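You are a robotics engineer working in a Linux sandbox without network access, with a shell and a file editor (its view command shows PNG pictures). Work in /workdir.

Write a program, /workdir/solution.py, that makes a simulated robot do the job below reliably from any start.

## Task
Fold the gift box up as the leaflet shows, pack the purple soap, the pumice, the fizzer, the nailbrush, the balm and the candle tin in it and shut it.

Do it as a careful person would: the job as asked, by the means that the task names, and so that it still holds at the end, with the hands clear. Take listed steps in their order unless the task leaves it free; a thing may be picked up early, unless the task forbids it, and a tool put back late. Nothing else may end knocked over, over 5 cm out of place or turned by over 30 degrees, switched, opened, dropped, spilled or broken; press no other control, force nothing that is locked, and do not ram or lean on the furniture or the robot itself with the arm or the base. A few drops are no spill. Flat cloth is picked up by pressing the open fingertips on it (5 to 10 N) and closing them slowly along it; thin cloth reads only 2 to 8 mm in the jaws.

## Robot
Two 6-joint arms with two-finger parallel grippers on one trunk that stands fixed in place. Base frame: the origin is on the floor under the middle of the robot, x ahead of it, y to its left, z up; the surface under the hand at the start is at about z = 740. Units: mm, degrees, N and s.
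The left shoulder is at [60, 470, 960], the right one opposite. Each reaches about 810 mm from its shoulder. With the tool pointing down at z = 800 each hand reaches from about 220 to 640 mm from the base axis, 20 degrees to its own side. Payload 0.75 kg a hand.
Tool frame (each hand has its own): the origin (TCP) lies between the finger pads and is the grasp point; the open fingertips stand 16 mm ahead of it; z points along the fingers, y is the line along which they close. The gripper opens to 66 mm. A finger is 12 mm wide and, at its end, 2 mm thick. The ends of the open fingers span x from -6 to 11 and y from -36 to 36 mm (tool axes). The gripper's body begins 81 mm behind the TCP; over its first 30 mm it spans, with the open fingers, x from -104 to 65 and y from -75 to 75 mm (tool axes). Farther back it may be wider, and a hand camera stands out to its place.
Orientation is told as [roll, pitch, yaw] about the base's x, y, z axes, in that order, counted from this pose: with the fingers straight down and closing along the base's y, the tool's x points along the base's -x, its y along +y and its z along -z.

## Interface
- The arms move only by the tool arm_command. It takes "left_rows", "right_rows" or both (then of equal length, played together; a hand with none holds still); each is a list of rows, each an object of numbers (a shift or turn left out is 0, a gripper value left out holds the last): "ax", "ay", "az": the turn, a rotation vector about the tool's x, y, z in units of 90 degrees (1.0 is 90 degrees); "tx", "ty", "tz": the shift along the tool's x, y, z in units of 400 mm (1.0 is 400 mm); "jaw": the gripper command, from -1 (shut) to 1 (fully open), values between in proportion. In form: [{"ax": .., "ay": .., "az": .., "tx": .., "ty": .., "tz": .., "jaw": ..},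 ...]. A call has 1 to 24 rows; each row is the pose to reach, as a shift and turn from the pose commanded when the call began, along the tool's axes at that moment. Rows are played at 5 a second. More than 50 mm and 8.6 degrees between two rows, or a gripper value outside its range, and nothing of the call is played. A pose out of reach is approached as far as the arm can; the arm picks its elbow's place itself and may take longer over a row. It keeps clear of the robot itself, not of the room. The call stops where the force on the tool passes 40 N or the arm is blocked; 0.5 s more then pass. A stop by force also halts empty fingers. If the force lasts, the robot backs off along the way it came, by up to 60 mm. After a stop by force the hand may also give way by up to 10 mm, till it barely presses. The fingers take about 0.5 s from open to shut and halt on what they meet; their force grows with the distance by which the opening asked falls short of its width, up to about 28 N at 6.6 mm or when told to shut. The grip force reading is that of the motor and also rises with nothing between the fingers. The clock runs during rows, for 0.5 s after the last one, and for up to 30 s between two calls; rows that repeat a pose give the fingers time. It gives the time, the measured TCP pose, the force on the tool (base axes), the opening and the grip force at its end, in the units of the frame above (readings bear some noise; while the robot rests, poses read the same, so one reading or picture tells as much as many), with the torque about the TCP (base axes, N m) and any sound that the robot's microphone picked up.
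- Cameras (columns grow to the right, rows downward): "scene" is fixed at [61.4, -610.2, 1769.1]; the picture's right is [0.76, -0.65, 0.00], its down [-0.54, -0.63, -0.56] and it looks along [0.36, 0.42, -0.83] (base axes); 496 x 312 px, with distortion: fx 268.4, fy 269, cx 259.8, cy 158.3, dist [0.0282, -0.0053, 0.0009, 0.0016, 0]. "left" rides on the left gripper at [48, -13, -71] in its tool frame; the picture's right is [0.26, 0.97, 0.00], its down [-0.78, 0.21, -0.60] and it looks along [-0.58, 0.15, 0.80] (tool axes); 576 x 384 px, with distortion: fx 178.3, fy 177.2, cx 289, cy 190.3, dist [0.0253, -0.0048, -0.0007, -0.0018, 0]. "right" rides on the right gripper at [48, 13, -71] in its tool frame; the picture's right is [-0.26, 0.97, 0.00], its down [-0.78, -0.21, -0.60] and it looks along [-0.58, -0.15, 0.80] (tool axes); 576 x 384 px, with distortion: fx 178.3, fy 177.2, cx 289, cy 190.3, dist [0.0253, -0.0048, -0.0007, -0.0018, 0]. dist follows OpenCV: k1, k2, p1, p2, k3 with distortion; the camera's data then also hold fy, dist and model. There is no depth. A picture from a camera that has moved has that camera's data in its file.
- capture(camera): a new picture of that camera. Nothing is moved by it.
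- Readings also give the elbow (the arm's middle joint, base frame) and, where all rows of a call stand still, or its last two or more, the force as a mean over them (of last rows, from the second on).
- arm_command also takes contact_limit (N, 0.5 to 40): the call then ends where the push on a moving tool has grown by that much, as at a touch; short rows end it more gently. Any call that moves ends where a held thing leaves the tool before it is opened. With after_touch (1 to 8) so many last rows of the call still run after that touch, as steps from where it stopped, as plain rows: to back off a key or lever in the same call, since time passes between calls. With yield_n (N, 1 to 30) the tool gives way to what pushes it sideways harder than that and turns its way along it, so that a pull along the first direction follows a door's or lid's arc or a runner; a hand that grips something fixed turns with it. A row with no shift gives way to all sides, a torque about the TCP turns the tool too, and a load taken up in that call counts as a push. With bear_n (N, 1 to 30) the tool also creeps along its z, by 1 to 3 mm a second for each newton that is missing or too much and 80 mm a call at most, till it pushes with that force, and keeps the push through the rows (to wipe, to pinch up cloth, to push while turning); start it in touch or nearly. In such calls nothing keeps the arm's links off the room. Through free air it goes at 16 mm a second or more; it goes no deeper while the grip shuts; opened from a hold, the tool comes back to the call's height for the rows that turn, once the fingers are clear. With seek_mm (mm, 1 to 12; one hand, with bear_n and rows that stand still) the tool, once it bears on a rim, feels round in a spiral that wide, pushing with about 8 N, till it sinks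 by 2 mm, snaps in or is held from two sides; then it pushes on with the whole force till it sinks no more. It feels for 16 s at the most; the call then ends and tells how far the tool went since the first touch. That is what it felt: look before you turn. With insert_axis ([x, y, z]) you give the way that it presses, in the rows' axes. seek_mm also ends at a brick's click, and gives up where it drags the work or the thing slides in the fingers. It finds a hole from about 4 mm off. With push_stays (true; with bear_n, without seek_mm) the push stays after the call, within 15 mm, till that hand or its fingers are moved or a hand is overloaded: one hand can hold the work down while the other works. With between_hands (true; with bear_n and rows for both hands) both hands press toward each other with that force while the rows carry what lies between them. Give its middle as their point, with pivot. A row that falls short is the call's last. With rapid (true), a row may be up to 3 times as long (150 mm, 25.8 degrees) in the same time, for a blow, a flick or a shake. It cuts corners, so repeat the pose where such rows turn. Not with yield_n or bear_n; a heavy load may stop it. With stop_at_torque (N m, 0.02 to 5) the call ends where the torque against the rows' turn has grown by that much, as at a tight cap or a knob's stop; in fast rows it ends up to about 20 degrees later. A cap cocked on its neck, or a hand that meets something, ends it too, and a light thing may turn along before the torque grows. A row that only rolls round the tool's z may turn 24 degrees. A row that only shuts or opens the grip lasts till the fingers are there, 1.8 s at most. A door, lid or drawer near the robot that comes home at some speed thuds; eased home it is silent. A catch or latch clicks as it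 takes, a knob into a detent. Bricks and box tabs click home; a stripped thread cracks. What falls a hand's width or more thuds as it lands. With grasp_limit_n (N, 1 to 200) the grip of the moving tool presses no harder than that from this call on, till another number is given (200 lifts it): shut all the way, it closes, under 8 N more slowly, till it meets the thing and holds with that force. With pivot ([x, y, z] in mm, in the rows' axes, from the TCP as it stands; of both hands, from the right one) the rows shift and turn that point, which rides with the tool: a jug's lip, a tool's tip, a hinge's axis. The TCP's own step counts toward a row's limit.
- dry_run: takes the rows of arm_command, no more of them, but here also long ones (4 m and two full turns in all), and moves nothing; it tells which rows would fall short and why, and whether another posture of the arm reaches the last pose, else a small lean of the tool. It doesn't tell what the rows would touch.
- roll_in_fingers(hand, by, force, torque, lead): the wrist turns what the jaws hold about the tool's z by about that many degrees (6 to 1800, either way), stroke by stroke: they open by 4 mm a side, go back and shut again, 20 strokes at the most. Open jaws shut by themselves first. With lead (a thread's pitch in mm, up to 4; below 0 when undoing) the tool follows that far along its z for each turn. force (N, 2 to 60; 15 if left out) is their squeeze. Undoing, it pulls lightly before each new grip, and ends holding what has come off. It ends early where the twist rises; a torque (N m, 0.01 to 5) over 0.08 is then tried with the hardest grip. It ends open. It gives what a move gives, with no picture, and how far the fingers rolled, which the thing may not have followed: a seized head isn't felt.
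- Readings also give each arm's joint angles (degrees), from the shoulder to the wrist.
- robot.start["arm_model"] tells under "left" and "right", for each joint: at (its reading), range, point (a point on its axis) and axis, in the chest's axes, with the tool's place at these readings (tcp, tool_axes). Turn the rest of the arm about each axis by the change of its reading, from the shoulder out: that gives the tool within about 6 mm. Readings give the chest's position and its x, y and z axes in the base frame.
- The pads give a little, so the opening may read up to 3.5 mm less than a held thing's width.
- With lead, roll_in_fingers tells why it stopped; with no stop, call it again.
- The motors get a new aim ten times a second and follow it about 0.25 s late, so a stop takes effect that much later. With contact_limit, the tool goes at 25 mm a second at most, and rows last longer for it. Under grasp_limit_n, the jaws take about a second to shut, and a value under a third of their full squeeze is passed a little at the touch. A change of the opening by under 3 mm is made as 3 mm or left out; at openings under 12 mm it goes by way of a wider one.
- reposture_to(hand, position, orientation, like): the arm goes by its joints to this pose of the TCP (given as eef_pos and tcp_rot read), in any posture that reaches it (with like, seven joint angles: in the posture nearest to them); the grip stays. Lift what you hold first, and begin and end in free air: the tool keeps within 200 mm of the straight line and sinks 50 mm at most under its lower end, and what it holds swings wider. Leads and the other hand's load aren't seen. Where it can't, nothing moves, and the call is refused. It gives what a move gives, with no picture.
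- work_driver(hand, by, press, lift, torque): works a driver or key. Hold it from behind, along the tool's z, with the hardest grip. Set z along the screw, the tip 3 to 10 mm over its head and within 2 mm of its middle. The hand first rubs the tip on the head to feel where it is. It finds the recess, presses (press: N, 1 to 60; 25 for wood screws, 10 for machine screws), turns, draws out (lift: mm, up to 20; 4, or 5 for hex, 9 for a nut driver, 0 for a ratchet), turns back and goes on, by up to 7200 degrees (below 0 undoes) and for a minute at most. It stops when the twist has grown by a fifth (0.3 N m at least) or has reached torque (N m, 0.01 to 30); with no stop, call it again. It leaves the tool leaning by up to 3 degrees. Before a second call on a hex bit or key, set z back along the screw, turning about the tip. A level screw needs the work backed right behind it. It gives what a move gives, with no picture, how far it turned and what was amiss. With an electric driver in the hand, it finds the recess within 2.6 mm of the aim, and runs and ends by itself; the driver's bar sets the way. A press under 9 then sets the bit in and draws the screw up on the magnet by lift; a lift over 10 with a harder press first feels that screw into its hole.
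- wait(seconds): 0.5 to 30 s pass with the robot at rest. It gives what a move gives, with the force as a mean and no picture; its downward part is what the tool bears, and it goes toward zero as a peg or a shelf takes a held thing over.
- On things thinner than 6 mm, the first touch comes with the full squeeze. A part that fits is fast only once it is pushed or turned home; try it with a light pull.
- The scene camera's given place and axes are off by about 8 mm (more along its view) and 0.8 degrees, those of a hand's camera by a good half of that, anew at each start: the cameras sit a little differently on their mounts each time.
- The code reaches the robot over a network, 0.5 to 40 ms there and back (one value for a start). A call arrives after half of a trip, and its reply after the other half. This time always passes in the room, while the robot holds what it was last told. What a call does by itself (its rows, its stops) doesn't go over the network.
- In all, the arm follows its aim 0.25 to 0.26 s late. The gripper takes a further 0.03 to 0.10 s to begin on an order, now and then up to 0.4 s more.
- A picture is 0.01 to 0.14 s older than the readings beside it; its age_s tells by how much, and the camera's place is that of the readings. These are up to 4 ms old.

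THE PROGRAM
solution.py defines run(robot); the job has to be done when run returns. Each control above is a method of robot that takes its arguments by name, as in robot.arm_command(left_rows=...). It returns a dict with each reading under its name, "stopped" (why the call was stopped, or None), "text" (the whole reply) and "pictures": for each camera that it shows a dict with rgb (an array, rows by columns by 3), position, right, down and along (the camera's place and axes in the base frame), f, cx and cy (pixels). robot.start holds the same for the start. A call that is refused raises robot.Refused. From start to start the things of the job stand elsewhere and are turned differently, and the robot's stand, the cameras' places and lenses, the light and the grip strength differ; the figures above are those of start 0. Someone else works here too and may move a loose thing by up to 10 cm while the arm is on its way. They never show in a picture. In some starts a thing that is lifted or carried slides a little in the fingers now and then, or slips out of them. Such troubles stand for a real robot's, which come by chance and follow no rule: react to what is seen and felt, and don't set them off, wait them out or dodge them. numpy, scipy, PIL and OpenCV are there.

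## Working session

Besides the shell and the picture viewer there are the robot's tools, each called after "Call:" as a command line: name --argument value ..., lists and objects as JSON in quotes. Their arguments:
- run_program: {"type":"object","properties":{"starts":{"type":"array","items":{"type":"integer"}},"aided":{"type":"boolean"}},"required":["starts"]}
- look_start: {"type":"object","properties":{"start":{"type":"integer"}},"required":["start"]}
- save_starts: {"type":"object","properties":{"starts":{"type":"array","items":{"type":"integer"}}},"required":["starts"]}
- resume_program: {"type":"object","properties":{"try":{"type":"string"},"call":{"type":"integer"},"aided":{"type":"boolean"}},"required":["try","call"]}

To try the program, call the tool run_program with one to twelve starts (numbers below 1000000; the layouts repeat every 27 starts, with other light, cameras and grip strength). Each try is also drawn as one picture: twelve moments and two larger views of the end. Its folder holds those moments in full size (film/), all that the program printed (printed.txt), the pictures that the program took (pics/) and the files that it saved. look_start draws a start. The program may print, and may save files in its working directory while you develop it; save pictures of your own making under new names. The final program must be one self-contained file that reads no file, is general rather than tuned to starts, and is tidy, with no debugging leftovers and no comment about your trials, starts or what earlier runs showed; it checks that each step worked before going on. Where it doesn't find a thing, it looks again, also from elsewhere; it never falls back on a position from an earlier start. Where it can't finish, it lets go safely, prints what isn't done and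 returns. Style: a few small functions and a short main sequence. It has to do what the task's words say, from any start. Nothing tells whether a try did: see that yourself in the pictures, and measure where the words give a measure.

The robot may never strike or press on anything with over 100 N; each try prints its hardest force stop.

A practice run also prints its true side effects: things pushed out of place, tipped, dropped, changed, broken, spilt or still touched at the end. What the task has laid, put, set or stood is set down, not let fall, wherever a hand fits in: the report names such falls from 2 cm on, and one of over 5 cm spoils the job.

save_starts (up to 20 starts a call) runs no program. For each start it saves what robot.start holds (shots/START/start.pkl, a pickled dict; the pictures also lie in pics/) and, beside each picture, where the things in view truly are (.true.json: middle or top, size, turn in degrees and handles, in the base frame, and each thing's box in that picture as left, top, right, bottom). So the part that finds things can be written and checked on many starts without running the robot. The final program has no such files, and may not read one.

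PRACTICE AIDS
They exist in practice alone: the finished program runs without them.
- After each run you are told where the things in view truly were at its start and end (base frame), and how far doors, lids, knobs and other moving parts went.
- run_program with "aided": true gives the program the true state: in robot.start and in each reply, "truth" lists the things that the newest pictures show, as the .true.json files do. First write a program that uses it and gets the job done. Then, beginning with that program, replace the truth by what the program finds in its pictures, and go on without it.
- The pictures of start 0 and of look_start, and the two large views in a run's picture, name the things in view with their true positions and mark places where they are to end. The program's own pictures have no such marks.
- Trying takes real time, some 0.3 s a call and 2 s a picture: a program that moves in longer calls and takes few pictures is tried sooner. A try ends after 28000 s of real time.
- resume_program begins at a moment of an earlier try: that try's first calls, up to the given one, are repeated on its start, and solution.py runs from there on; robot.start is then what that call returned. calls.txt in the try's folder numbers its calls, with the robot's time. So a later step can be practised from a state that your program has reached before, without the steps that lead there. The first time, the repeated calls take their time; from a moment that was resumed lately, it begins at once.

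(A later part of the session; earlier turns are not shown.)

```bash
cd /workdir; cat src/f_fold.py
```

```text
# ---------------------------------------------------------------- folding

TILTS, FLIPS = (-24, -12, 0, 12, 24), (1, -1)


def on_arc(radius, angle, behind=CARD / 2):
    """In a crease's frame, a point just behind a panel that stands at this angle."""
    return ry(-angle) @ [radius, 0, -behind]


def across(box, name, point, along, lean, tilt, flip, tip, skew=0):
    """The pose of a hand set across a crease, with a fingertip at a point of the crease's frame."""
    crease = box.crease(name)
    return tool_at(tf(crease, np.add(point, [0, along, 0])), straddling(heading(-crease[:3, 0]) + skew, lean, tilt, flip), tip)


def pinching(box, name, radius, along, tilt, flip, lead=0):
    """The pose of a hand that holds a panel by its faces; untilted, the fingers point at the crease."""
    F = box.crease(name) @ pose(ry(-box.angle[name]))
    R = F[:3, :3] @ ry(-lead) @ np.array([[0, 0, -1], [-1, 0, 0], [0, 1, 0]]) @ ry(tilt) @ rz(90 - 90 * flip)
    return tool_at(tf(F, (radius, along, 0)), R)


def behind(box, T, back=45, up=0):
    """A pose shifted toward the lid's end of the box, and up."""
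    return pose(p=box.place[:3, :3] @ (0, back, up)) @ T


def awkward(way):
    return (way[0] / 20) ** 2 + 0.4 * abs(way[1])


def alongs(name):
    """Where along its crease a panel may be taken."""
    return (-60, -30, 0, 30, 60) if name.startswith("side") else (0,)


def hover(job, side, T, jaw):
    """Bring one hand over its work, with the other out of the way, and look."""
    job.rig.travel(jaw={side: jaw}, **{side: raised(T, 110)})
    job.rig.follow(side, [raised(T, 50)], 25)
    job.check(side)


def lever(job, *names):
    """Prise a flat panel, the handiest of these, off the table: one finger stands in its crease, the other lifts its edge."""
    rig, box, trim = job.rig, job.box, 0

    def grip(name, lean, way):
        return across(box, name, (-6, 0, 0), way[0], lean + trim, *way[1:], fingertip(-way[2], reach_of(name) + 6))

    side, (name, way) = choose(rig, lambda side: [
        ([grip(name, -3, way), grip(name, 48, way), rig.arms[side].pressing(grip(name, 48, way), down(19))], awkward(way), OPEN, -35, (name, way))
        for name in names for way in itertools.product(alongs(name), TILTS, FLIPS)])
    arm, width = rig.arms[side], reach_of(name)
    tip = fingertip(-way[2], width + 6)
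    job.expect([name], [20])
    hover(job, side, grip(name, 0, way), OPEN)
    for _ in range(5):
        level = rig.land(side, grip(name, -3.5, way), tip, 19, min(OPEN, width + 14))
        outward, before, lean = box.crease(name)[:3, 0], arm.now(), 0
        rig.follow(side, [(raised(grip(name, a, way), level), down(19)) for a in np.linspace(-3, -1, 5)], 12, tip, width - 14, 13)
        while lean < 48 and arm.width > width - 8 and arm.squeeze > 4:
            rig.follow(side, [(raised(grip(name, a, way), level), down(19) - 5 * outward) for a in lean + np.linspace(0, 12, 8)], 12, tip)
            lean += 12
        drift = (tf(arm.now(), fingertip()) - tf(before, fingertip())) @ outward
        note("lever", name, side, way, "level %.1f lean %d w %.1f drift %.1f trim %.1f" % (level, lean, arm.width, drift, trim))
        bent = lean > 36 or (lean > 24 and arm.squeeze > 4)
        rig.follow(side, [raised(grip(name, lean, way), level + 4)], 12, tip)
        rig.follow(side, [raised(grip(name, lean + 2, way), level + h) for h in (10, 16, 24, 32, 40, 48, 55, 55, 55, 55)], 12, tip, OPEN, 200)
        rig.follow(side, [raised(grip(name, 0, way), 60)])
        if bent:
            return job.know({name: 19})
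        trim += 1.5 * np.sign(drift) * (lean <= 12)
        job.check(side)


def fold_ways(box, name, places):
    """Ways to take a prised-up panel: where along it, the hand's tilt, which finger is behind, how deep."""
    depth = np.clip(reach_of(name) * np.sin(np.radians(box.angle[name])), 0, 22)
    return list(itertools.product(places, TILTS, FLIPS, [depth]))


def gripping(box, name, angle, way):
    """The upright hand that shuts on a panel at this angle, with the outer finger behind its edge."""
    width, (along, tilt, flip, depth) = reach_of(name), way
    gap = min(depth / np.tan(np.radians(angle)), width * np.cos(np.radians(angle)))
    return across(box, name, on_arc(width, angle, 0) - [0, 0, depth], along, 0, tilt, flip, fingertip(flip, gap + CARD))


def gape(box, name):
    return OPEN if box.angle[name] < 65 else 34


def astride(box, name, way):
    """The upright, open hand with a panel between its fingers."""
    point = on_arc(reach_of(name), box.angle[name], 0) + [12, 0, -way[3]]
    return across(box, name, point, way[0], 0, *way[1:3], fingertip(way[2], gape(box, name)))


def leaning(box, name, lean, way, front=0):
    """The hand that holds a panel by its faces and leans it over, with the front wall raised so far."""
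    point = on_arc(reach_of(name) - way[3], 90 + lean - np.clip(lean, 0, 6) - front, 0)
    return across(box.altered({"front": front}) if front else box, name, point, way[0], lean, *way[1:3], fingertip())


def must_pinch(arm, name):
    if arm.width < 0.8:
        raise Trouble("the %s is not between the fingers" % name)


def stand_up(job, side, name, way):
    """Shut the fingers on a prised-up panel while rising, so that it stands up between them."""
    rig, box = job.rig, job.box
    angle, tip, level = box.angle[name], fingertip(-way[2], OPEN), 0
    if angle < 25:
        level = rig.land(side, astride(box, name, way), tip, 0)
    else:
        rig.follow(side, [astride(box, name, way)])
    angles = np.degrees(np.arctan2(1, np.linspace(1 / np.tan(np.radians(angle)), 0, int(abs(90 - angle) / 8) + 3)))
    path = [raised(gripping(box, name, a, way), level + lift) for a, lift in zip(angles, np.linspace(1, 10, len(angles)))]
    rig.follow(side, path[:1] * 2 + path, tip=tip, jaw=[0], limit=22)
    rig.follow(side, path[-1:] * 2 + [raised(path[-1], -6)], limit=200)
    note("stand", name, side, way, "level %.1f w %.1f" % (level, rig.arms[side].width))
    must_pinch(rig.arms[side], name)
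    return level


def fold(job, name):
    """Take a prised-up panel by its faces and lean it over, so that it springs back to nearly upright."""
    rig, box = job.rig, job.box
    side, way = choose(rig, lambda side: [([astride(box, name, way), leaning(box, name, 52, way)], awkward(way), OPEN, -20, way)
                                          for way in fold_ways(box, name, alongs(name))])
    job.expect([name], [48], [77])
    hover(job, side, astride(box, name, way), gape(box, name))
    level = stand_up(job, side, name, way)
    rig.follow(side, [raised(leaning(box, name, a, way), level + 4 - a / 13) for a in np.linspace(0, 52, 6)])
    rig.wait(2)
    rig.follow(side, [raised(leaning(box, name, a, way), level) for a in np.linspace(52, -5, 6)])
    rig.follow(side, [leaning(box, name, -5, way)] * 3 + [raised(leaning(box, name, -5, way), 55)], 25, jaw=[30])


def ironing(box, name, angle, way):
    """The shut, leaning hand that rests on a panel's edge with the back of a finger."""
    return across(box, name, on_arc(reach_of(name), angle), way[0], 48, *way[1:3], np.array([3.4, -8 * way[2], 2]))


def iron(job, name, end, press):
    """Press a standing panel far over by its edge: the push is nearly straight down, so the box stays put."""
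    rig, box, start = job.rig, job.box, job.box.angle[name]
    side, way = choose(rig, lambda side: [([ironing(box, name, a, way) for a in (start, end)], awkward(way), 0, -10, way)
                                          for way in itertools.product(alongs(name), TILTS, FLIPS)])
    ears = [ear for ear in PANELS if PANELS[ear][0] == name]
    job.expect([name] + ears, [88, -15, -15], [90, -33, -33], [112, -40, -40])
    rig.travel(jaw={side: 0}, **{side: raised(ironing(box, name, start, way), 60)})
    inward, tip = -box.crease(name)[:3, 0], np.array([3.4, -8 * way[2], 2])
    rig.follow(side, [raised(ironing(box, name, start, way), 6), (ironing(box, name, start, way), down(5) + inward)] + [
        (ironing(box, name, a, way), down(np.interp(a, [105, 135], [17, press])) + inward * np.interp(a, [100, 130], [5, 0]))
        for a in np.linspace(start, end, 14)], 12, tip)
    rig.wait(3)
    note("ironed", name, side, way, tf(inv(box.crease(name)) @ rig.arms[side].now(), tip))
    rig.follow(side, [ironing(box, name, a, way) for a in np.linspace(end, 90, 5)] + [raised(ironing(box, name, 90, way), 30)])


def carry(job, target):
    """Move the box along the table by a side wall, toward a place."""
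    rig, box = job.rig, job.box

    def grips(name, way, share):
        return [leaning(box.altered(place=between(box.place, target, f)), name, 0, way) for f in np.linspace(0, share, 5)]

    side, (name, way, share) = choose(rig, lambda side: [
        ([astride(box, name, way)] + grips(name, way, share)[::2], awkward(way) + 90 * (1 - share), 40, 50, (name, way, share))
        for name in ("side+", "side-") if box.angle[name] > 9 for way in fold_ways(box, name, alongs(name)) for share in (1, 0.5)])
    job.expect([name], [max(48, box.angle[name])])
    hover(job, side, astride(box, name, way), gape(box, name))
    level = stand_up(job, side, name, way)
    path = [raised(T, level) for T in grips(name, way, share)]
    rig.follow(side, [raised(T, 2) for T in path] + path[-1:])
    box.place = between(box.place, target, share)
    rig.follow(side, path[-1:] * 3, jaw=[gape(box, name)])
    rig.follow(side, [raised(path[-1], 50)], 25)


def take_places(job, options, spots, jaw, floor, press):
    """One hand comes to press the card down at one of the spots, the other over the start of its work."""
    rig, box = job.rig, job.box

    def holds(hand):
        return [([tool_at(box.point(*spot, CARD), R)], cost, 0, floor, (spot, R))
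                for spot in spots for R, cost in natural_turns(hand, box.point(*spot, 0))]

    side, (start, way), (spot, R) = choose_pair(rig, options, holds)
    holder, hold = OTHER[side], tool_at(box.point(*spot, CARD / 2), R)
    lift = TABLE + 120 - min(tf(T, fingertip())[2] for T in (start, hold))
    rig.travel(jaw={side: jaw, holder: 0}, **{side: raised(start, lift), holder: raised(hold, lift)})
    job.check(holder)
    rig.move(**{side: rig.arms[side].line([raised(start, 50)], 25), holder: rig.arms[holder].line([raised(hold, 50)], 25)})
    rig.land(holder, tool_at(box.point(*spot, CARD / 2), R), fingertip(), press)
    job.check(side)
    return side, way


def let_go(job, holder):
    job.rig.follow(holder, [job.rig.arms[holder].goal()])
    job.rig.rise()


def fold_ear(job, name):
    """Pinch an ear from above and twist it round while the other hand keeps the blank from turning."""
    rig, box, end = job.rig, job.box, 152
    wall, up = PANELS[name][0], np.sign(box.crease(name)[2, 1])

    def grip(angle, flip, stand=87):
        return pinching(box.altered({name: max(angle, -12), wall: stand}), name, 44, 6 * up, 90 * up, flip, 3 * (angle > 20))

    def options(hand):
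        paths = {flip: [grip(a, flip) for a in np.linspace(box.angle[name], end, 6)] for flip in FLIPS}
        return [(poses, 0, 10, 60, (poses[0], flip)) for flip, poses in paths.items()]

    job.expect([name], [-60], [-30], [0], [40])
    side, flip = take_places(job, options, [(0, -117 if name.startswith("back") else 120)], 60, 60, 12)
    start = box.angle[name]
    rig.follow(side, [grip(start, flip, box.angle[wall])])
    rig.follow(side, [grip(start, flip, box.angle[wall])], jaw=0)
    must_pinch(rig.arms[side], name)
    rig.follow(side, [grip(a, flip) for a in np.linspace(start, end, 12)])
    rig.wait(4)
    note("ear", name, side, flip, start, "w %.1f" % rig.arms[side].width)
    must_pinch(rig.arms[side], name)
    job.know({name: 89})
    rig.follow(side, [grip(a, flip) for a in np.linspace(end, 88, 6)])
    rig.follow(side, [grip(88, flip)], jaw=24)
    let_go(job, OTHER[side])


def scooping(box, angle, way):
    """The open hand, leaning outward, whose outer finger is behind the front wall."""
    lean = np.interp(angle, [15, 60], [-52, -60])
    return across(box, "front", on_arc(45, angle, 2), way[0], lean, *way[1:3], fingertip(way[2], OPEN))


def tucking(box, total, way):
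    """The pose and the opening with one finger behind the front wall and one on the inner wall, rolled so far."""
    front, rim, radius, height = (np.interp(total, [140, 180, 230, 270], values) for values in (
        [83, 80, 83, 90], [0, 6, 25, 80], [32, 33, 33, 33], [37, 34, 26, 20]))
    inner = on_arc(51, front, 0) + on_arc(6.9, front + rim, 0) + on_arc(radius, total, 2)
    outer = on_arc(height, front, 2)
    width = np.linalg.norm(inner - outer) - 1
    return across(box, "front", outer, way[0], -heading((inner - outer)[::2] * [-1, 1]), *way[1:3], fingertip(way[2], width)), width


def rim_pressing(box, way, shift=0):
    """The shut hand that stands on the rim near one end, leaning off that end, with its tips' edges across the rim."""
    end, tilt, swing, flip = way
    return tool_at(box.point(64 * end, -85 + shift, 56), rz(box.yaw() + swing) @ ry(tilt * end) @ DOWN @ rz(90 * flip))


def lift_front(job, side, way):
    """Bend the inner wall and lift the front wall by it, till that stays up far enough for a finger to get behind."""
    rig, box = job.rig, job.box
    level = stand_up(job, side, "inner", way)
    rig.follow(side, [(raised(leaning(box, "inner", a, way), level), down(4)) for a in np.linspace(0, 34, 4)])
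    rig.wait(3)
    rig.follow(side, [raised(leaning(box, "inner", 34 - a / 9, way, a), level) for a in np.linspace(0, 62, 8)], 6)
    rig.wait(2)
    peek(job, side, "lifted")
    rig.follow(side, [raised(leaning(box, "inner", 5, way, 30), level)])
    rig.follow(side, [raised(leaning(box, "inner", 5, way, 30), level)] * 3, jaw=[OPEN])
    peek(job, side, "let go")
    return level


def tuck_front(job, side, way, start, level):
    """Push the front wall upright with one finger, roll the inner wall down with the other, and squeeze the two."""
    rig, box = job.rig, job.box
    crease = box.crease("front")[:3, :3]
    rig.follow(side, [(raised(scooping(box, a, way), level), crease @ on_arc(0, a, -4.5 * (a > 20))) for a in np.linspace(start, 88, 12)], 8)
    peek(job, side, "scooped")
    if (tf(rig.arms[side].now(), fingertip()) - tf(rig.arms[side].goal(), fingertip())) @ crease[:, 0] > 4.5:
        raise Trouble("the front wall does not come upright")
    rig.follow(side, [(raised(tucking(box, 140, way)[0], level), crease @ [-3, 0, -2])] * 4, jaw=[OPEN, tucking(box, 140, way)[1]])
    for totals in np.split(np.linspace(144, 270, 20), 5):
        poses, widths = zip(*[tucking(box, t, way) for t in totals])
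        force = crease @ [-np.interp(totals[-1], [190, 270], [2, 6]), 0, -3]
        rig.follow(side, [(raised(T, level), force) for T in poses], 5, jaw=[rig.arms[side].jaw, *widths])
        peek(job, side, "tuck %.0f" % totals[-1])
        if rig.arms[side].width > widths[-1] + 9:
            raise Trouble("the inner wall does not roll down")
    rig.follow(side, [(raised(poses[-1], level), force)] * 6, jaw=[0])
    peek(job, side, "squeezed")


def lock_front(job, side, way):
    """While one hand eases its squeeze of the double wall, the other presses the rim flat, so that the tabs click in."""
    rig, box, presser = job.rig, job.box, OTHER[side]
    stay, hold = (rig.arms[side].goal(), down(6)), rig.arms[presser].goal()
    box.angle.update(front=90, rim=60, inner=120)
    rig.follow(side, [stay] * 2)
    rig.follow(presser, [hold, raised(hold, 25), behind(box, hold, 70, 100)], 25)
    rig.move(**{presser: rig.arms[presser].swing([rig.arms[presser].solve(behind(box, rim_pressing(box, way), 170, 60))])})
    for back in (90, 0):
        rig.follow(presser, [behind(box, rim_pressing(box, way), back, 25)], 25)
        job.belief.loosen(6, {})
        job.belief.fit(Picture(rig, presser))
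    for shift in (0, 5, -5):
        T = rim_pressing(box, way, shift)
        rig.follow(presser, [raised(T, 12), raised(T, 5), (T, down(6)), (T, down(22)), (T, down(22))])
        peek(job, presser, "on rim")
        for limit in (14, 8, 4):
            rig.follow(side, [stay] * 4, limit=limit)
        rig.follow(side, [stay] * 4, jaw=[13])
        peek(job, presser, "eased")
        if rig.clicks >= 2:
            job.know({"front": 89, "rim": 88, "inner": 92})
            break
        rig.follow(side, [stay] * 4, jaw=[0], limit=200)
        rig.follow(presser, [raised(T, 12)])
    rig.follow(side, [stay[0]] * 4, jaw=[30 if rig.clicks >= 2 else OPEN])
    rig.follow(presser, [raised(T, 20), behind(box, T, 90, 40)], 20)


def roll_front(job):
    """Raise the front wall, unless it stands already, roll the inner wall down over the ears and lock it."""
    rig, box = job.rig, job.box
    flat, start = box.angle["front"] < 18, max(12, box.angle["front"] - 18)

    def poses(way):
        first = ([astride(box, "inner", way), leaning(box, "inner", 34, way), leaning(box, "inner", 27, way, 62)] if flat
                 else [scooping(box, start, way) @ pose(p=(0, 0, -45))])
        return first + [scooping(box, 25, way), tucking(box, 268, way)[0]]

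    options = [(poses(way), 0.2 * abs(way[1]), 30, 10, (poses(way)[0], way)) for way in fold_ways(box, "inner", (-28, 28))]
    presses = [(rim_pressing(box, way), way) for way in itertools.product(FLIPS, (30, 38), range(-40, 41, 20), FLIPS)]
    side, (first, way), press = choose_pair(
        rig, lambda hand: [(path[-1:], cost - room, 10, 10, result) for room, cost, path, _, result in ranked(rig, hand, options)],
        lambda hand: [([behind(box, T, 170, 60), T, rig.arms[hand].pressing(T, down(22))], 0.2 * abs(way[2]), 0, 0, way)
                      for T, way in presses])
    note("roll", side, way, press)
    job.expect(["front", "rim", "inner"], [0, 0, 50], [26, 3, 62], [50, 2, 65], [50, 30, 75], [89, 48, 112])
    take_places(job, lambda hand: [o for o in options if hand == side and o[4][1] == way], [(0, 35), (0, 55)], OPEN, 50, 20)
    if not flat:
        rig.follow(side, [first], 25)
    tuck_front(job, side, way, start, lift_front(job, side, way) if flat else 0)
    lock_front(job, side, press)


def shutting(box, total, way):
    """The shut hand behind the lid, when back wall and lid together are folded so far."""
    swing, roll = way
    back = min(total, 90)
    along, under, lean = (np.interp(total, [17, 50, 90, 180], values) for values in (
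        [302, 293, 282, 272], [16, 6, 3, 2], [60, 62, 48, 22]))
    point = tf(box.altered({"back": back, "lid": total - back}).panel("lid"), (0, along, -under))
    return tool_at(point, rz(box.yaw() - 90 + swing) @ ry(-lean) @ DOWN @ rz(roll))


def shutting_ways(box, totals):
    return [([shutting(box, a, way) for a in totals], 0.2 * abs(way[0]), 0, 8, way)
            for way in itertools.product((-30, 0, 30), range(0, 360, 90))]


def raise_back(job):
    """Lift the lid by one of its wings, then push it upright from behind, which folds the back wall up."""
    rig, box = job.rig, job.box

    def grip(angle, way):
        name, tilt, flip = way
        back = np.sign(box.crease(name)[:3, 1] @ box.place[:3, 1])
        return pinching(box.altered({"back": angle, "lid": 0}), name, 24, -28 * back, tilt * back, flip)

    start = box.angle["back"]
    job.expect(["back"], [17], [40])
    side, way = take_places(job, lambda hand: [
        ([grip(a, way) for a in (start, 30, 60)], 0, 30, 10, (grip(start, way), way))
        for way in itertools.product(("wing+", "wing-"), (20, 32, 44), FLIPS)], [(0, -10), (-30, -10), (30, -10)], 30, 62, 16)
    arm = rig.arms[side]
    rig.follow(side, [grip(start, way)])
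    rig.follow(side, [grip(start, way)], jaw=0)
    must_pinch(arm, way[0])
    rig.follow(side, [grip(a, way) for a in np.linspace(start, 60, 8)], 15)
    rig.wait(2)
    rig.follow(side, [grip(a, way) for a in np.linspace(60, 32, 4)], 15)
    rig.follow(side, [grip(32, way)] * 2 + [grip(32, way) @ pose(p=(0, 0, -110))], 25, jaw=[30])
    job.belief.loosen(3, {"back": 8, "lid": 1})
    job.belief.fit(Picture(rig, side), [{"back": a} for a in (0, 17, 30)])
    start = box.angle["back"]
    if start < 10:
        raise Trouble("the lid did not stay up")
    _, way = choose(rig, lambda hand: shutting_ways(box, (start, 60, 94)) if hand == side else [])
    rig.move(jaw={side: 0}, **{side: arm.swing([arm.solve(behind(box, shutting(box, start, way), 45, 130))])})
    rig.follow(side, [behind(box, shutting(box, start, way))], 30)
    rig.follow(side, [shutting(box, a, way) for a in np.linspace(start, 94, 8)], 15)
    rig.wait(3)
    rig.follow(side, [shutting(box, a, way) for a in np.linspace(94, 38, 5)] + [behind(box, shutting(box, 38, way))], 20)
    let_go(job, OTHER[side])


def fronting(box, way, y, z):
    """The shut hand that points at the box from in front of it."""
    return across(box, "front", (-91.5 - y, 0, z - CARD / 2), way[0], -55, *way[1:3], fingertip())


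def shut_lid(job):
    """One hand pushes the lid over from behind; the other steadies the box, then bends the flap in behind the front wall."""
    rig, box = job.rig, job.box
    start = box.angle["back"] + box.angle["lid"]
    side, way, guide = choose_pair(
        rig, lambda hand: shutting_ways(box, (start, 90, 135, 168)),
        lambda hand: [([fronting(box, way, -84, 55), fronting(box, way, -72, 64)], awkward(way), 0, 15, way)
                      for way in itertools.product([0], TILTS, FLIPS)])
    helper, arm = OTHER[side], rig.arms[side]
    job.expect(["lid", "back"], [10, 50], [45, 55], [72, 85], [90, 90])
    rig.travel(jaw={side: 0, helper: 0}, **{side: behind(box, shutting(box, start, way)), helper: fronting(box, guide, -150, 120)})
    job.check(helper)
    rig.follow(helper, [fronting(box, guide, -84, 80), fronting(box, guide, -84, 63), (fronting(box, guide, -84, 55), down(12))])
    rig.follow(side, [shutting(box, a, way) for a in np.linspace(start, 140, 10)], 18)
    peek(job, helper, "140")
    rig.follow(helper, [fronting(box, guide, -84, 58), fronting(box, guide, -108, 80)])
    rig.follow(side, [shutting(box, a, way) for a in (150, 161)])
    peek(job, helper, "161")
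    rig.follow(helper, [fronting(box, guide, -66, 82)], 6)
    peek(job, helper, "flap in")
    rig.move(**{side: arm.line([shutting(box, 173, way)], 4), helper: rig.arms[helper].line([fronting(box, guide, -66, 65)], 2)})
    peek(job, helper, "173")
    note("lid short by %.1f" % arm.lag())
    rig.follow(helper, [fronting(box, guide, -125, 75)])
    if arm.lag() < 8:
        rig.follow(side, [shutting(box, 177, way)], 4)
    if arm.lag() < 8:
        rig.follow(side, [(shutting(box, 180, way), down(10))], 4)
        rig.wait(2)
        peek(job, helper, "pressed")
        note("lid short by %.1f" % arm.lag())
    rig.follow(side, [shutting(box, a, way) for a in (172, 160, 140)], 12)
    rig.follow(helper, [fronting(box, guide, -170, 120)], 25)
```

```bash
cd /workdir; cat src/g_pack.py src/h_main.py; cat dev.py
```

```text
# ---------------------------------------------------------------- moving the things

# In the box: a thing's place across it, and the heading along which the fingers hold it there.
# The first three share one half of the box, the last three the other.
SLOTS = {"pumice": (43, 0), "purple soap": (-7, 0), "balm": (-52, 90), "nailbrush": (3, 0), "candle tin": (-43, 90), "fizzer": (46, 90)}


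def width_of(name):
    return np.ptp(ITEMS[name].outline[:, 1])


def outline_in_box(job, name):
    return tf(inv(job.box.place) @ job.items[name], ITEMS[name].outline)


def is_packed(job, name):
    """Whether a thing lies in the box and leaves room for the wings and the flap."""
    return name in job.items and (abs(outline_in_box(job, name)[:, :2] - [0, 4]) < [80, 83]).all()


def gripping_item(place, way, floor=0):
    """The hand astride a thing, turned, tilted and leaning so, with its lowest fingertip on the floor."""
    turn, tilt, lean = way
    height = floor + OPEN / 2 * np.sin(np.radians(abs(lean))) + 5 * np.sin(np.radians(abs(tilt)))
    return tool_at(place[:3, 3] + [0, 0, height], straddling(heading(place[:3, 0]) + turn, lean, tilt))


def item_ways(name, tilts=(0,), leans=(0,), skews=(0,)):
    turns = [(turn, 0) for turn in range(0, 360, 30)] if is_round(name) else [(90 * flip + s, s) for flip in FLIPS for s in skews]
    return [((turn, tilt, lean), 0.4 * abs(tilt) + 0.16 * lean ** 2 + abs(skew)) for turn, skew in turns for tilt in tilts for lean in leans]


def eyeing(grip):
    """The pose over a grip from which the thing is in view."""
    return raised(grip @ pose(p=(0, 0, -70)), 45)


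def take(job, side, name, way, floor=0):
    """Come over a thing, look at it again, grip it and lift it."""
    rig, arm, before = job.rig, job.rig.arms[side], job.items[name]
    rig.travel(jaw={side: min(OPEN, width_of(name) + (12 if floor else 24))}, **{side: eyeing(gripping_item(before, way))})
    if not job.spot(name, [Picture(rig, side)], 0.42) or np.linalg.norm((job.items[name] - before)[:2, 3]) > 25:
        raise Trouble("the %s does not lie where it did" % name)
    turn = wrapped(heading(job.items[name][:3, 0]) - heading(before[:3, 0]), 180) * (not is_round(name))
    grip = gripping_item(on_table(*job.items[name][:2, 3], heading(before[:3, 0]) + turn), way, floor)
    rig.follow(side, [raised(grip, 40), raised(grip, 30)], 30)
    rig.follow(side, [raised(grip, 10)])
    if arm.lag() > 5:
        raise Trouble("a finger came down on the %s" % name)
    level, held = rig.land(side, grip, fingertip(), 0), raised(grip, 6 - abs(way[2]) / 2.2)
    rig.follow(side, [raised(held, level)] * 2)
    rig.follow(side, [raised(held, level)] * 4, jaw=[0], limit=22)
    note("take", name, side, way, "level %.1f w %.1f" % (level, arm.width))
    must_hold(arm, name)
    outline = tf(job.items[name], ITEMS[name].outline) + [0, 0, floor]
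    arm.load = tf(inv(held), np.r_[outline, outline + [0, 0, ITEMS[name].height]])
    rig.follow(side, [raised(grip, 45)], 15)
    must_hold(arm, name)


def must_hold(arm, name):
    if arm.width < 10:
        arm.load = arm.load[:0]
    if not -12 < arm.width - width_of(name) < 8:
        raise Trouble("the %s is not held well" % name)


def set_down(job, side, name, grip, place):
    """Lower the thing into its place and let go."""
    must_hold(job.rig.arms[side], name)
    job.rig.follow(side, [raised(grip, 36)], 20)
    job.rig.put_down(side)
    job.items[name] = place
    job.rig.follow(side, [eyeing(grip)], 30)


def blank_track(job):
    """Points of the flat blank wherever it may yet be taken."""
    places = [between(job.box.place, home(job.box, "sides"), f) for f in np.linspace(0, 1, 6)] + [home(job.box, key) for key in HOMES]
    return cKDTree(np.concatenate([tf(place, OUTLINE[1][::3]) for place in places])[:, :2])


def is_handy(job, point):
    """Whether a thing there is out of the blank's way and can be taken from straight above."""
    reach = min(np.linalg.norm((point - shoulder(side))[:2]) for side in SIGN)
    return (point[0] > 265 and reach < 565 and job.rig.gap(point[None])[0] > 95
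            and (job.box.angle["front"] > 45 or blank_track(job).query(point[:2])[0] > 80))


def park(job, name):
    """Put a thing down on bare table toward the end where it lies, as far from the others as can be."""
    rig, place = job.rig, job.items[name]
    others = cKDTree([p[:3, 3] for other, p in job.items.items() if other != name])
    row = [np.array([x, y * np.sign(place[1, 3]), TABLE]) for x in range(280, 621, 20) for y in (490, 510)]
    spots = [(min(others.query(p)[0], 130) - 0.02 * np.linalg.norm(p - place[:3, 3]), p) for p in row
             if is_handy(job, p) and others.query(p)[0] > 75 and rig.table.is_bare(p + [0, 40 * np.sign(p[1]), 0])]
    spots = sorted(spots, key=lambda s: -s[0])[:8:2]

    def moved(side, spot):
        turn = heading(spot - shoulder(side)) - heading(place[:3, 3] - shoulder(side))
        return on_table(*spot[:2], heading(place[:3, 0]) + turn)

    ways = item_ways(name, range(-40, 41, 10), (-23, -17, -9, 0, 9, 17, 23), (-24, -12, 0, 12, 24))
    side, (way, target) = choose(rig, lambda side: [
        ([eyeing(gripping_item(place, way))] + [raised(gripping_item(p, way), h) for p in (place, moved(side, spot)) for h in (0, 70)],
         cost - 0.5 * merit, OPEN, 24, (way, moved(side, spot))) for merit, spot in spots for way, cost in ways])
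    take(job, side, name, way)
    rig.follow(side, [raised(gripping_item(target, way), 45)], 25)
    set_down(job, side, name, gripping_item(target, way), target)


def slot(job, name):
    """A thing's place in the box; those on the lid's side of the table go to the back."""
    if not job.halves:
        first, second = np.split(np.array([outline_in_box(job, other)[:, 1].mean() for other in SLOTS]), 2)
        job.halves = dict(zip(SLOTS, np.repeat([44, -35] if first.sum() > second.sum() else [-35, 44], 3)))
    return job.box.place @ pose(rz(SLOTS[name][1] + 90), (SLOTS[name][0], job.halves[name], 0))


def pack(job, name):
    """Carry a thing low, round the raised lid, into its place in the box."""
    rig, box, place = job.rig, job.box, job.items[name]
    u, v = outline_in_box(job, name).mean(0)[:2]
    within = max(abs(u), abs(v)) < 85
    if not (within or is_handy(job, place[:3, 3])):
        return park(job, name)
    near = -148 * np.sign(box.place[0, 0])

    def route(flip, turn):
        """Above the table, above the walls, and on the floor of the box."""
        R = ry(-13 * (v > 100)) @ straddling(box.yaw() + 90 - 90 * flip)
        corners = [(0.75 * near, 420, 60), (near, 320, 74), (near, 90, 78)] if v > 100 else [(np.clip(u, -50, 50), -160, 72)]
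        end = gripping_item(slot(job, name), (turn, 0, 0), CARD)
        return [tool_at(box.point(*corner), R) for corner in ([] if within else corners)] + [raised(end, 70), end]

    def options(side):
        grips = [(gripping_item(place, way), way) for way, _ in item_ways(name)]
        return [([eyeing(grip), grip, *path, eyeing(path[-1])], 0.05 * np.linalg.norm(untwist(inv(grip) @ path[0])[3:]),
                 width_of(name), 60, (way, flip, turn))
                for flip in FLIPS for turn in (90, 270) for path in [route(flip, turn)] for grip, way in grips
                if np.linalg.norm(untwist(inv(path[0]) @ path[-1])[3:]) < 100]

    side, (way, flip, turn) = choose(rig, options)
    take(job, side, name, way, CARD * within)
    rig.follow(side, [raised(rig.arms[side].goal(), 28 * within)] + route(flip, turn)[:-1], 25)
    job.belief.loosen(3, {})
    job.belief.fit(Picture(rig, side))
    set_down(job, side, name, route(flip, turn)[-1], slot(job, name))
    picture = Picture(rig, side)
    job.belief.loosen(3, {})
    job.belief.fit(picture)
    job.spot(name, [picture])
    rig.follow(side, [raised(T, 40) for T in route(flip, turn)[-3::-1]], 40)

# ---------------------------------------------------------------- the job

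# Where the hands have room for each kind of work, for a blank whose lid lies to the left.
HOMES = {"sides": (395, -70, 0), "back ears": (365, 25, 0), "front ears": (365, -25, 0), "front": (398, -45, 0),
         "lid": (410, -10, -3), "packing": (402, 0, -3)}


def home(box, key):
    x, y, yaw = HOMES[key]
    return on_table(x, y, yaw) if box.place[0, 0] > 0 else on_table(x, -y, 180 - yaw)


def attempt(job, act):
    """Try a step; gives the trouble that ended it, if any, with the hands freed."""
    try:
        act()
    except Trouble as trouble:
        note("no room" if isinstance(trouble, NoRoom) else "TROUBLE", trouble)
        job.rig.free()
        return trouble


def make_room(job, place):
    attempt(job, lambda: carry(job, home(job.box, place)))
    job.review()


def work_on_box(job, what, place, done, act):
    """Do a step until it shows as done; where the hands lack room, the box is moved."""
    job.wary = True
    for _ in range(7):
        if done():
            return
        mark(job, what)
        trouble = attempt(job, act)
        job.review()
        if isinstance(trouble, NoRoom):
            make_room(job, place)
    if not done():
        raise Trouble("could not " + what)


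def work_on_item(job, what, name, done, act):
    """Move a thing until it shows where it belongs; after a mishap it is looked for anew."""
    job.wary = True
    for _ in range(7):
        if name not in job.items:
            job.seek(name)
        if done():
            return
        mark(job, what + " " + name)
        trouble = attempt(job, lambda: act(job, name))
        if isinstance(trouble, NoRoom) and act is pack:
            make_room(job, "packing")
        elif trouble:
            del job.items[name]
    raise Trouble("could not %s the %s" % (what, name))


def bend(job, name, place, goal, press=0):
    """Prise a panel up, fold it and iron its crease, as far as it takes to make it stay at the goal."""
    angle = job.box.angle

    def act():
        if angle[name] < 9:
            lever(job, name)
        elif angle[name] < 65:
            fold(job, name)
        else:
            iron(job, name, 158, press)

    work_on_box(job, "fold up the " + name, place, lambda: angle[name] >= goal, act)


def clear_table(job):
    for name in sorted(ITEMS, key=lambda name: -job.items[name][0, 3] if name in job.items else 0):
        work_on_item(job, "put aside", name, lambda: is_handy(job, job.items[name][:3, 3]), park)


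def fold_sides(job):
    box = job.box
    work_on_box(job, "prise up a side", "sides", lambda: max(box.angle["side+"], box.angle["side-"]) > 9,
                lambda: lever(job, "side+", "side-"))
    work_on_box(job, "straighten the blank", "sides",
                lambda: max(box.angle["side+"], box.angle["side-"]) > 65 or (abs(untwist(inv(box.place) @ home(box, "sides"))) < [30, 40, 1, 1, 1, 8]).all(),
                lambda: carry(job, home(box, "sides")))
    for name in ("side+", "side-"):
        bend(job, name, "sides", 9)
    for name in ("side+", "side-"):
        bend(job, name, "sides", 82, 11)


def fold_front(job):
    angle = job.box.angle
    bend(job, "inner", "front", 9)
    for end in ("back", "front"):
        for name in (end + " ear+", end + " ear-"):
            work_on_box(job, "fold in the " + name, end + " ears", lambda: angle[name] > 75, lambda: fold_ear(job, name))
    work_on_box(job, "roll the front wall", "front", lambda: job.rig.clicks >= 2, lambda: roll_front(job))


def fold_lid(job):
    bend(job, "flap", "lid", 65)
    for name in ("wing+", "wing-"):
        bend(job, name, "lid", 9)
    for name in ("wing+", "wing-"):
        bend(job, name, "lid", 86, 5)
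    work_on_box(job, "raise the back wall", "lid", lambda: job.box.angle["back"] > 24, lambda: raise_back(job))


def pack_things(job):
    for name in SLOTS:
        work_on_item(job, "pack", name, lambda: is_packed(job, name), pack)


def shut_box(job):
    angle = job.box.angle
    work_on_box(job, "shut the lid", "packing", lambda: angle["back"] + angle["lid"] > 175, lambda: shut_lid(job))


STEPS = [clear_table, fold_sides, fold_front, fold_lid, pack_things, shut_box]


def run(robot):
    job = Job(robot)
    steps = [Job.survey] + STEPS
    try:
        while steps:
            steps[0](job)
            steps.pop(0)
    except (Trouble, robot.Refused) as trouble:
        print("Not done: %s (%s)" % (", ".join(step.__name__.replace("_", " ") for step in steps), trouble))
        job.rig.free()
    job.rig.travel()
"""dev harness: loads src/*.py into one namespace, logs belief against truth"""
import glob,pickle,sys,time,copy,traceback,os
import numpy as np
np.set_printoptions(precision=1,suppress=True,linewidth=250)
SPY=None
def short(a):
    if isinstance(a,np.ndarray) and a.shape==(4,4): return '(%.0f,%.0f,%.0f)'%(a[0,3],a[1,3],heading(a[:3,0]))
    if isinstance(a,(float,np.floating)): return '%.2f'%a if abs(a)<1 else '%.0f'%a
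    if isinstance(a,(tuple,list)): return '('+','.join(map(short,a))+')'
    return str(a)
def note(*a):
    if SPY: SPY.say(' '.join(map(short,a)))
for f in sorted(glob.glob(os.environ.get('SRC','/workdir/src')+'/*.py')): exec(compile(open(f).read(),f,'exec'))
TRUE={'front wall':'front','wall top':'rim','inner wall':'inner','back wall':'back','lid':'lid','lid flap':'flap'}
for a,m in (('left','-'),('right','+')):
    TRUE.update({a+' side':'side'+m,a+' lid wing':'wing'+m,a+' back ear':'back ear'+m,a+' front ear':'front ear'+m})
def abbr(k): return k.replace('front ear','fe').replace('back ear','be').replace('side','s').replace('wing','w')
def dump(job):
    r=job.rig
    return pickle.dumps(dict(arms={k:a.__dict__ for k,a in r.arms.items()},rig=dict(ceiling=r.ceiling,clicks=r.clicks),box=job.box.__dict__,belief=dict(x=job.belief.x,cover=job.belief.cover),job={k:v for k,v in job.__dict__.items() if k not in('rig','box','belief')}))
def restore(job,b,table=None):
    d=pickle.loads(b)
    for k,a in d['arms'].items(): job.rig.arms[k].__dict__.update(a)
    job.rig.__dict__.update(d['rig']);job.box.__dict__.update(d['box']);job.belief.__dict__.update(d['belief']);job.__dict__.update(d['job'])
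    if table: job.rig.table=Table.__new__(Table);job.rig.table.__dict__.update(table)
class Spy:
    def __init__(s,robot):
        s._r=robot;s.start=robot.start;s.Refused=getattr(robot,'Refused',Exception);s.n=0;s.marks={};s.fits=[];s.things={};s.ang={};s.fresh=set();s.trace=[];s.clock=0;s.job=None;s.npic=0;s.f=open('log.txt','w');s.last='';s.take(robot.start)
    def say(s,t): s.f.write('%4d %4.0f %s\n'%(s.n,s.clock,t));s.f.flush()
    def take(s,r):
        if 'clock' in r: s.clock=r['clock']
        if r.get('truth'):
            s.fresh=set()
            for t in r['truth']:
                n=t['name'].replace('gift box ','');s.things[n]=t;s.fresh.add(TRUE.get(n,n))
                if n in TRUE: s.ang[TRUE[n]]=t["now"]
        for l in r.get('text','').split('\n'):
            if 'heard' in l: s.say('! '+l[:150])
    def __getattr__(s,name):
        def call(**kw):
            r=getattr(s._r,name)(**kw);s.n+=1;s.take(r)
            if 'clock' in r and s.job: s.trace.append((s.n,name,{k:np.r_[a.aim,a.bias,a.offset,a.flex] for k,a in s.job.rig.arms.items()},{k:v for k,v in r.items() if k not in('pictures','truth','text')}))
            if name=='capture':
                s.npic+=1;c=kw['camera'];r['pictures'][c]['index']=s.npic;p=r['pictures'][c]
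                s.shots[s.npic]=dict(cam=c,call=s.n,shot={k:v for k,v in p.items() if k!='rgb'},ang=dict(s.ang),fresh=set(s.fresh),things=dict(s.things),state=dump(s.job))
            return r
        return call
    def place(s):
        b=s.things.get('gift box');return on_table(*b['centre'][:2],b['yaw']) if b else np.eye(4)
    def truth(s):
        b=s.things.get('gift box',{})
        return '%s%s%s '%('' if 'gift box' in s.fresh else '?',short(s.place()),' tilt%s'%b['tilt'] if b.get('tilt') else '')+' '.join('%s=%.0f'%(abbr(k),v) for k,v in s.ang.items() if abs(v)>1.5 and k in s.fresh)
    def save(s):
        t=s.job.rig.table
        pickle.dump(dict(marks=s.marks,table=t and t.__dict__),open('states.pkl','wb'));pickle.dump(dict(shots=s.shots,fits=s.fits,trace=s.trace),open('log.pkl','wb'))
def mark(job,what):
    s=SPY;s.marks[s.n]=(what,dump(job),dict(s.ang),dict(s.things));s.last=what
    s.say('== %s | box %s %s'%(what,short(job.box.place),' '.join('%s=%.0f'%(abbr(k),v) for k,v in job.box.angle.items() if abs(v)>1.5)))
def load(arm,tip): return np.linalg.lstsq(arm.compliance(arm.q,tip),arm.aim+arm.bias-arm.q,rcond=None)[0]
def peek(job,side,tag):
    s=SPY;s.capture(camera=side);a=job.rig.arms[side];F=s.place();tip=fingertip()
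    s.say('peek %s #%d %s | %s p%s e%s L%s w%.1f'%(tag,s.npic,s.truth(),side,tf(inv(F)@a.now(),tip).round(0),F[:3,:3].T@(tf(a.now(),tip)-tf(a.goal(),tip)),F[:3,:3].T@load(a,tip),a.width))
_fit=Belief.fit
def fit(B,picture,guesses=({},),fingers=False):
    s=SPY
    if not s: return _fit(B,picture,guesses,fingers)
    before=dump(s.job);ok=_fit(B,picture,guesses,fingers);i=picture.shot.get('index',0);who=sys._getframe(1).f_code.co_name
    s.fits.append(dict(index=i,state=before,guesses=guesses,fingers=fingers,ok=ok,who=who,after=dump(s.job)))
    e=s.shots[i];b=e['things'].get('gift box');sd=np.sqrt(np.diag(B.cover));o='fit %s #%d %s %s%s %s'%(who,i,picture.arm.side[0],'ok' if ok else 'BAD',' BAFFLED'*int(B.baffled),max(B.last)[1:])
    if not fingers and b:
        T=on_table(*b['centre'][:2],b['yaw']);o+=' err%s%s%s'%(short(on_table(*(B.box.place-T)[:2,3],B.box.yaw()-b['yaw'])),'' if 'gift box' in e['fresh'] else '?',' tilt%s'%b['tilt'] if b.get('tilt') else '')
        for k in NAMES[1:]:
            d=B.box.angle[k]-e['ang'].get(k,0)
            if k in s.job.creases or (abs(d)>4 and k in e['fresh']): o+=' %s=%.0f~%.1f/%.0f%s'%(abbr(k),B.box.angle[k],sd[B.ANGLES+NAMES.index(k)-1],e['ang'].get(k,0),'' if k in e['fresh'] else '?')
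    s.say(o);return ok
Belief.fit=fit
_spot=Job.spot
def spot(job,name,pictures,*least):
    global note
    keep=note;seen=[];note=lambda *a:seen.append(a) if a[0]=='spot' else keep(*a)
    try: ok=_spot(job,name,pictures,*least)
    finally: note=keep
    s=SPY;t=s.things.get(name);b=max([a for a in seen if not ok or a[3] is job.items[name]],key=lambda a:a[2])
    s.say('spot %s %s %.2f %s #%d true %s%s%s'%(name,'ok' if ok else 'BAD',b[2],short(b[3]),s.npic,t and short(on_table(*t['centre'][:2],t['yaw'])),'' if name in s.fresh else '?',t and ' z%.0f tilt%s'%(t['centre'][2],t.get('tilt'))))
    return ok
Job.spot=spot
def session(steps=None,resume=None):
    def run(robot):
        global SPY
        s=SPY=Spy(robot);s.shots={}
        if resume: s.start=dict(s.start,pictures=pickle.load(open('/workdir/shots/0/start.pkl','rb'))['pictures'])
        job=s.job=Job(s);t0=time.process_time()
        if resume:
            d=pickle.load(open('/workdir/runs/%s/states.pkl'%resume[0],'rb'));s.n=resume[1];what,b,ang,things=d['marks'][max(k for k in d['marks'] if k<=s.n)];restore(job,b,d['table']);s.ang={**ang,**s.ang};s.things={**things,**s.things}
            if s.n not in d['marks']:
                for n,_,A,_ in pickle.load(open('/workdir/runs/%s/log.pkl'%resume[0],'rb'))['trace']:
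                    for k,a in job.rig.arms.items():
                        if n<=s.n: a.aim,a.bias,a.offset,a.flex=A[k].reshape(4,6);a.told=a.command();a.jaw=s.start[k+'_width']
            clicks=job.rig.clicks;job.rig.read(s.start);job.rig.clicks=clicks
        try:
            for step in steps or [Job.survey]+STEPS: step(job)
            print('DONE',end=' ')
        except Exception as e:
            s.say(traceback.format_exc()[-900:]);print('FAILED at',s.last,':',repr(e)[:100],end=' ')
        try: steps or job.rig.free();steps or job.rig.travel()
        except Exception as e: s.say(repr(e))
        print('t=%.0f cpu=%.0f'%(s.clock,time.process_time()-t0));s.save()
    return run
```

```bash
cd /workdir; cat runs/074_start98/log.txt | cut -c1-200 | head -80; echo ----; grep -n -B8 -A8 "stopped in" runs/074_start61/log.txt | cut -c1-220; echo; grep -n -B8 -A8 "stopped in" runs/074_start62/log.txt | cut -c1-220; echo; grep -n -B8 -A12 "stopped in" runs/074_start78/log.txt | cut -c1-220
```

```text
   5    5 fit survey #1 l ok (58, 0)
   6    5 fit survey #2 r ok (57, 1)
   9    8 fit survey #3 l ok (58, 0)
  10    8 fit survey #4 r ok (58, 0)
  51   50 fit <genexpr> #24 r ok (65, 2) err(9,3,-2)
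  51   50 fit <genexpr> #23 l ok (61, 1) err(2,8,-1)
  51   50 fit <genexpr> #22 r ok (50, 2) err(1,7,-1)
  51   50 fit <genexpr> #21 l ok (56, 2) err(3,5,-1)
  51   50 fit <genexpr> #20 r ok (67, 4) err(3,5,-0)
  51   50 fit <genexpr> #19 l ok (70, 1) err(4,4,-1)
  51   50 fit <genexpr> #18 r ok (86, 5) err(4,3,-1)
  51   50 fit <genexpr> #17 l ok (67, 1) err(4,3,-1)
  51   50 fit <genexpr> #16 r ok (90, 3) err(3,2,-1)
  51   50 fit <genexpr> #15 l ok (86, 3) err(4,2,-1)
  51   50 fit <genexpr> #14 r ok (94, 1) err(5,2,-0)
  51   50 fit <genexpr> #13 l ok (79, 1) err(4,2,-0)
  51   50 fit <genexpr> #12 r ok (33, 8) err(4,1,-1)
  51   50 fit <genexpr> #11 l ok (35, 1) err(4,1,-1)
  51   50 fit <genexpr> #10 r ok (22, 1) err(4,1,-1)
  51   50 fit <genexpr> #9 l ok (30, 2) err(4,1,-1)
  51   50 fit <genexpr> #8 r ok (27, 1) err(4,1,-1)
  51   50 fit <genexpr> #7 l ok (15, 0) err(4,1,-1)
  51   50 fit <genexpr> #6 r ok (40, 0) err(3,1,-1)
  51   50 fit <genexpr> #5 l ok (19, 0) err(3,1,-1)
  51   50 spot pumice ok 0.87 (415,474,33) #24 true (411,473,34) z750 tilt0
  51   50 spot purple soap ok 0.85 (341,230,138) #24 true (338,230,-40) z750 tilt0
  51   50 spot balm ok 0.88 (411,327,0) #24 true (408,327,108) z749 tilt0
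  51   50 spot nailbrush ok 0.83 (692,-380,126) #24 true (687,-382,-55) z751 tilt0
  51   50 spot candle tin ok 0.88 (562,-337,0) #24 true (556,-338,151) z749 tilt0
  51   50 spot fizzer ok 0.80 (449,-381,0) #24 true (450,-383,-104) z749 tilt0
  51   50 == put aside nailbrush | box (494,59,155) 
  51   50 score ((57,right))
  53   58 spot nailbrush ok 0.82 (694,-381,123) #25 true (687,-382,-55) z751 tilt0
  59   67 take nailbrush right (-90,-20,-9) level -2.2 w 29.0
  66   76 set right -4 short 4.4 w 29.0
  69   80 == put aside candle tin | box (494,59,155) 
  69   80 score ((93,right))
  71   84 spot candle tin ok 0.81 (558,-334,0) #26 true (556,-338,151) z749 tilt0
  77   92 take candle tin right (0,0,0) level -0.3 w 48.2
  84  100 set right -4 short 6.6 w 48.2
  87  104 == put aside fizzer | box (494,59,155) 
  87  104 score ((93,right))
  89  109 spot fizzer ok 0.83 (455,-379,0) #27 true (450,-383,-104) z749 tilt0
  95  116 take fizzer right (0,0,0) level 0.7 w 42.2
 102  124 set right -4 short 4.5 w 42.4
 105  128 == put aside balm | box (494,59,155) 
 105  128 score ((93,left))
 108  139 spot balm ok 0.92 (412,326,0) #28 true (408,327,108) z749 tilt0
 114  146 take balm left (0,0,0) level -0.8 w 38.4
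 121  155 set left -4 short 4.0 w 38.4
 124  159 == put aside purple soap | box (494,59,155) 
 124  159 score ((88,left))
 126  166 spot purple soap ok 0.85 (342,229,141) #29 true (338,230,-40) z750 tilt0
 132  174 take purple soap left (90,-10,0) level -0.6 w 43.2
 139  183 set left -4 short 4.2 w 43.2
 142  187 == prise up a side | box (494,59,155) 
 142  187 no room no hand gets there
 145  190 fit review #30 l BAD (0, 1) err(3,1,-1)
 148  194 fit review #31 l ok (58, 1) err(3,-0,-1)
 148  194 no room no hand gets there
 150  194 fit review #32 l ok (58, 1) err(3,-0,-1)
 150  194 == prise up a side | box (494,58,155) 
 150  194 no room no hand gets there
 152  194 fit review #34 l ok (58, 1) err(3,-0,-1)
 152  194 no room no hand gets there
 154  194 fit review #36 l ok (58, 1) err(3,0,-1)
 154  194 == prise up a side | box (494,58,155) 
 154  194 no room no hand gets there
 156  194 fit review #38 l ok (58, 1) err(3,0,-1)
 156  194 no room no hand gets there
 158  194 fit review #40 l ok (58, 0) err(3,0,-1)
 158  194 == prise up a side | box (494,58,155) 
 158  194 no room no hand gets there
 160  194 fit review #42 l ok (58, 1) err(3,-0,-1)
 160  194 no room no hand gets there
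 162  194 fit review #44 l ok (58, 1) err(3,0,-1)
 162  194 == prise up a side | box (494,58,155) 
 162  194 no room no hand gets there
 164  194 fit review #46 l ok (58, 1) err(3,-0,-1)
 164  194 no room no hand gets there
----
93- 217  358 fit review #47 l ok (98, 3) err(-11,4,0) be+=-12~1.6/-12?
94- 217  358 score ((23,left),(26,right))
95- 220  362 fit check #48 r ok (86, 4) err(-12,2,1) s-=91~0.7/88
96- 223  368 stand side- right (0,0,1,22) level 0.0 w 1.8
97- 228  375 fit review #49 r ok (67, 31) err(-14,2,-0) s-=90~1.5/88
98- 228  375 == fold in the back ear+ | box (364,25,-0) inner=21 s+=86 be+=-12 fe+=-12 s-=90 be-=-18 fe-=-19
99- 228  375 left gap inf room 30 25
100- 232  386 fit check #50 r ok (70, 4) err(-14,2,-0) be+=-12~3.3/-12
101: 234  389 TROUBLE stopped in row 6 (right hand): the force on the tool passed its limit at 40 N (the readings are from after the stop); the commanded pose is now the measured one
102- 241  396 fit review #51 l ok (54, 4) err(-12,2,0) be+=-12~9.6/-12
103- 241  396 fit review #52 r ok (75, 2) err(-13,2,-0) be+=-60~9.6/-12
104- 246  403 fit review #53 l ok (144, 8) err(-13,2,-0) be+=-13~2.0/-12?
105- 247  403 fit review #54 r ok (72, 22) err(-12,2,-0) be+=-0~2.0/-12?
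106- 250  408 fit review #55 l ok (70, 9) err(-12,2,-0) be+=0~1.9/-12
107- 250  408 == fold in the back ear+ | box (366,25,-0) inner=20 s+=86 fe+=-11 s-=89 be-=-19 fe-=-19
108- 250  408 left gap inf room 30 25
109- 253  414 fit check #56 r ok (74, 1) err(-13,2,-0) be+=0~2.8/-12

163- 409  692 peek on rim #90 (400,-37,1) fe-=90 inner=112 rim=68 be-=88 front=90 s-=90 fe+=90 s+=89 | left p[-67. -87.  57.] e[-2.9  0.5  0.7] L[  3.   -5.9 -25.1] w0.0
164- 410  694 ! heard: click, click
165- 414  698 peek eased #91 (400,-38,1) fe-=90 inner=89 rim=91 be-=88 front=90 s-=90 fe+=90 s+=89 | left p[-67. -85.  54.] e[-2.8  1.1 -1.6] L[  2.4  -4.8 -23.7] w0.0
166- 419  704 fit review #92 l BAD (27, 18) err(-0,-3,-0)
167- 419  704 fit review #93 r ok (29, 7) err(-5,-7,-0) fe+=86~1.7/90
168- 419  704 == fold up the flap | box (395,-44,1) front=90 rim=88 inner=92 s+=87 be+=88 fe+=86 s-=90 be-=88 fe-=89
169- 419  704 score ((30,left))
170- 426  715 fit check #94 l ok (51, 0) err(-3,-2,-0) flap=-0~1.6/0
171: 429  718 TROUBLE stopped in row 3 (left hand): the force on the tool passed its limit at 40 N (the readings are from after the stop); the commanded pose is now the measured one
172- 433  723 fit review #95 l ok (46, 0) err(-2,-1,-0) flap=-1~3.6/0
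173- 438  728 fit review #96 l ok (91, 15) err(-1,-2,-0) flap=0~1.6/0?
174- 438  728 == fold up the flap | box (399,-38,1) front=90 rim=88 inner=92 s+=89 be+=88 fe+=85 s-=90 be-=88 fe-=89
175- 438  728 score ((30,left))
176- 441  732 fit check #97 l ok (47, 0) err(-1,-2,-0) flap=-0~1.8/0
177- 448  746 lever flap left (0,0,1) level 1.1 lean 48 w 39.7 drift -3.7 trim 0.0
178- 449  748 slip left
179- 449  748 slip right

61- 149  209 score ((28,left),(-9,right))
62- 154  213 fit check #32 l ok (60, 2) err(1,-6,0) s-=23~2.4/27
63- 158  221 stand side- left (30,0,1,18) level -0.6 w 2.0
64- 163  228 fit review #33 l ok (63, 0) err(1,-0,-1) s-=48~2.4/48
65- 166  232 fit review #34 l ok (94, 6) err(2,-1,-1) s-=49~1.8/48?
66- 166  232 == fold up the side+ | box (383,72,-179) s-=49
67- 166  232 score ((14,left),(-3,right))
68- 170  240 fit check #35 l ok (73, 2) err(1,-5,-1) s+=0~1.6/1
69: 173  244 TROUBLE stopped in row 5 (left hand): the force on the tool passed its limit at 40 N (the readings are from after the stop); the commanded pose is now the measured one
70- 177  249 fit review #36 l ok (81, 2) err(1,-5,-1) s+=0~3.9/1
71- 183  258 fit review #37 l ok (93, 6) err(2,-3,-1) s+=2~2.0/1
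72- 183  258 == fold up the side+ | box (382,70,-179) s+=2 s-=49
73- 183  258 score ((13,left),(-3,right))
74- 187  267 fit check #38 l ok (72, 2) err(1,-4,-1) s+=2~2.0/1
75- 194  281 lever side+ left (0,0,-1) level 1.9 lean 48 w 47.8 drift -6.9 trim 0.0
76- 195  282 slip left
77- 195  282 slip right
78- 200  291 fit review #39 l ok (77, 1) err(1,-4,-0)
79- 200  291 == fold up the side+ | box (386,69,-179) s+=20 s-=49
80- 200  291 score ((12,left))
81- 205  295 fit check #40 l ok (60, 0) err(1,-5,-0) s+=21~2.2/22
```

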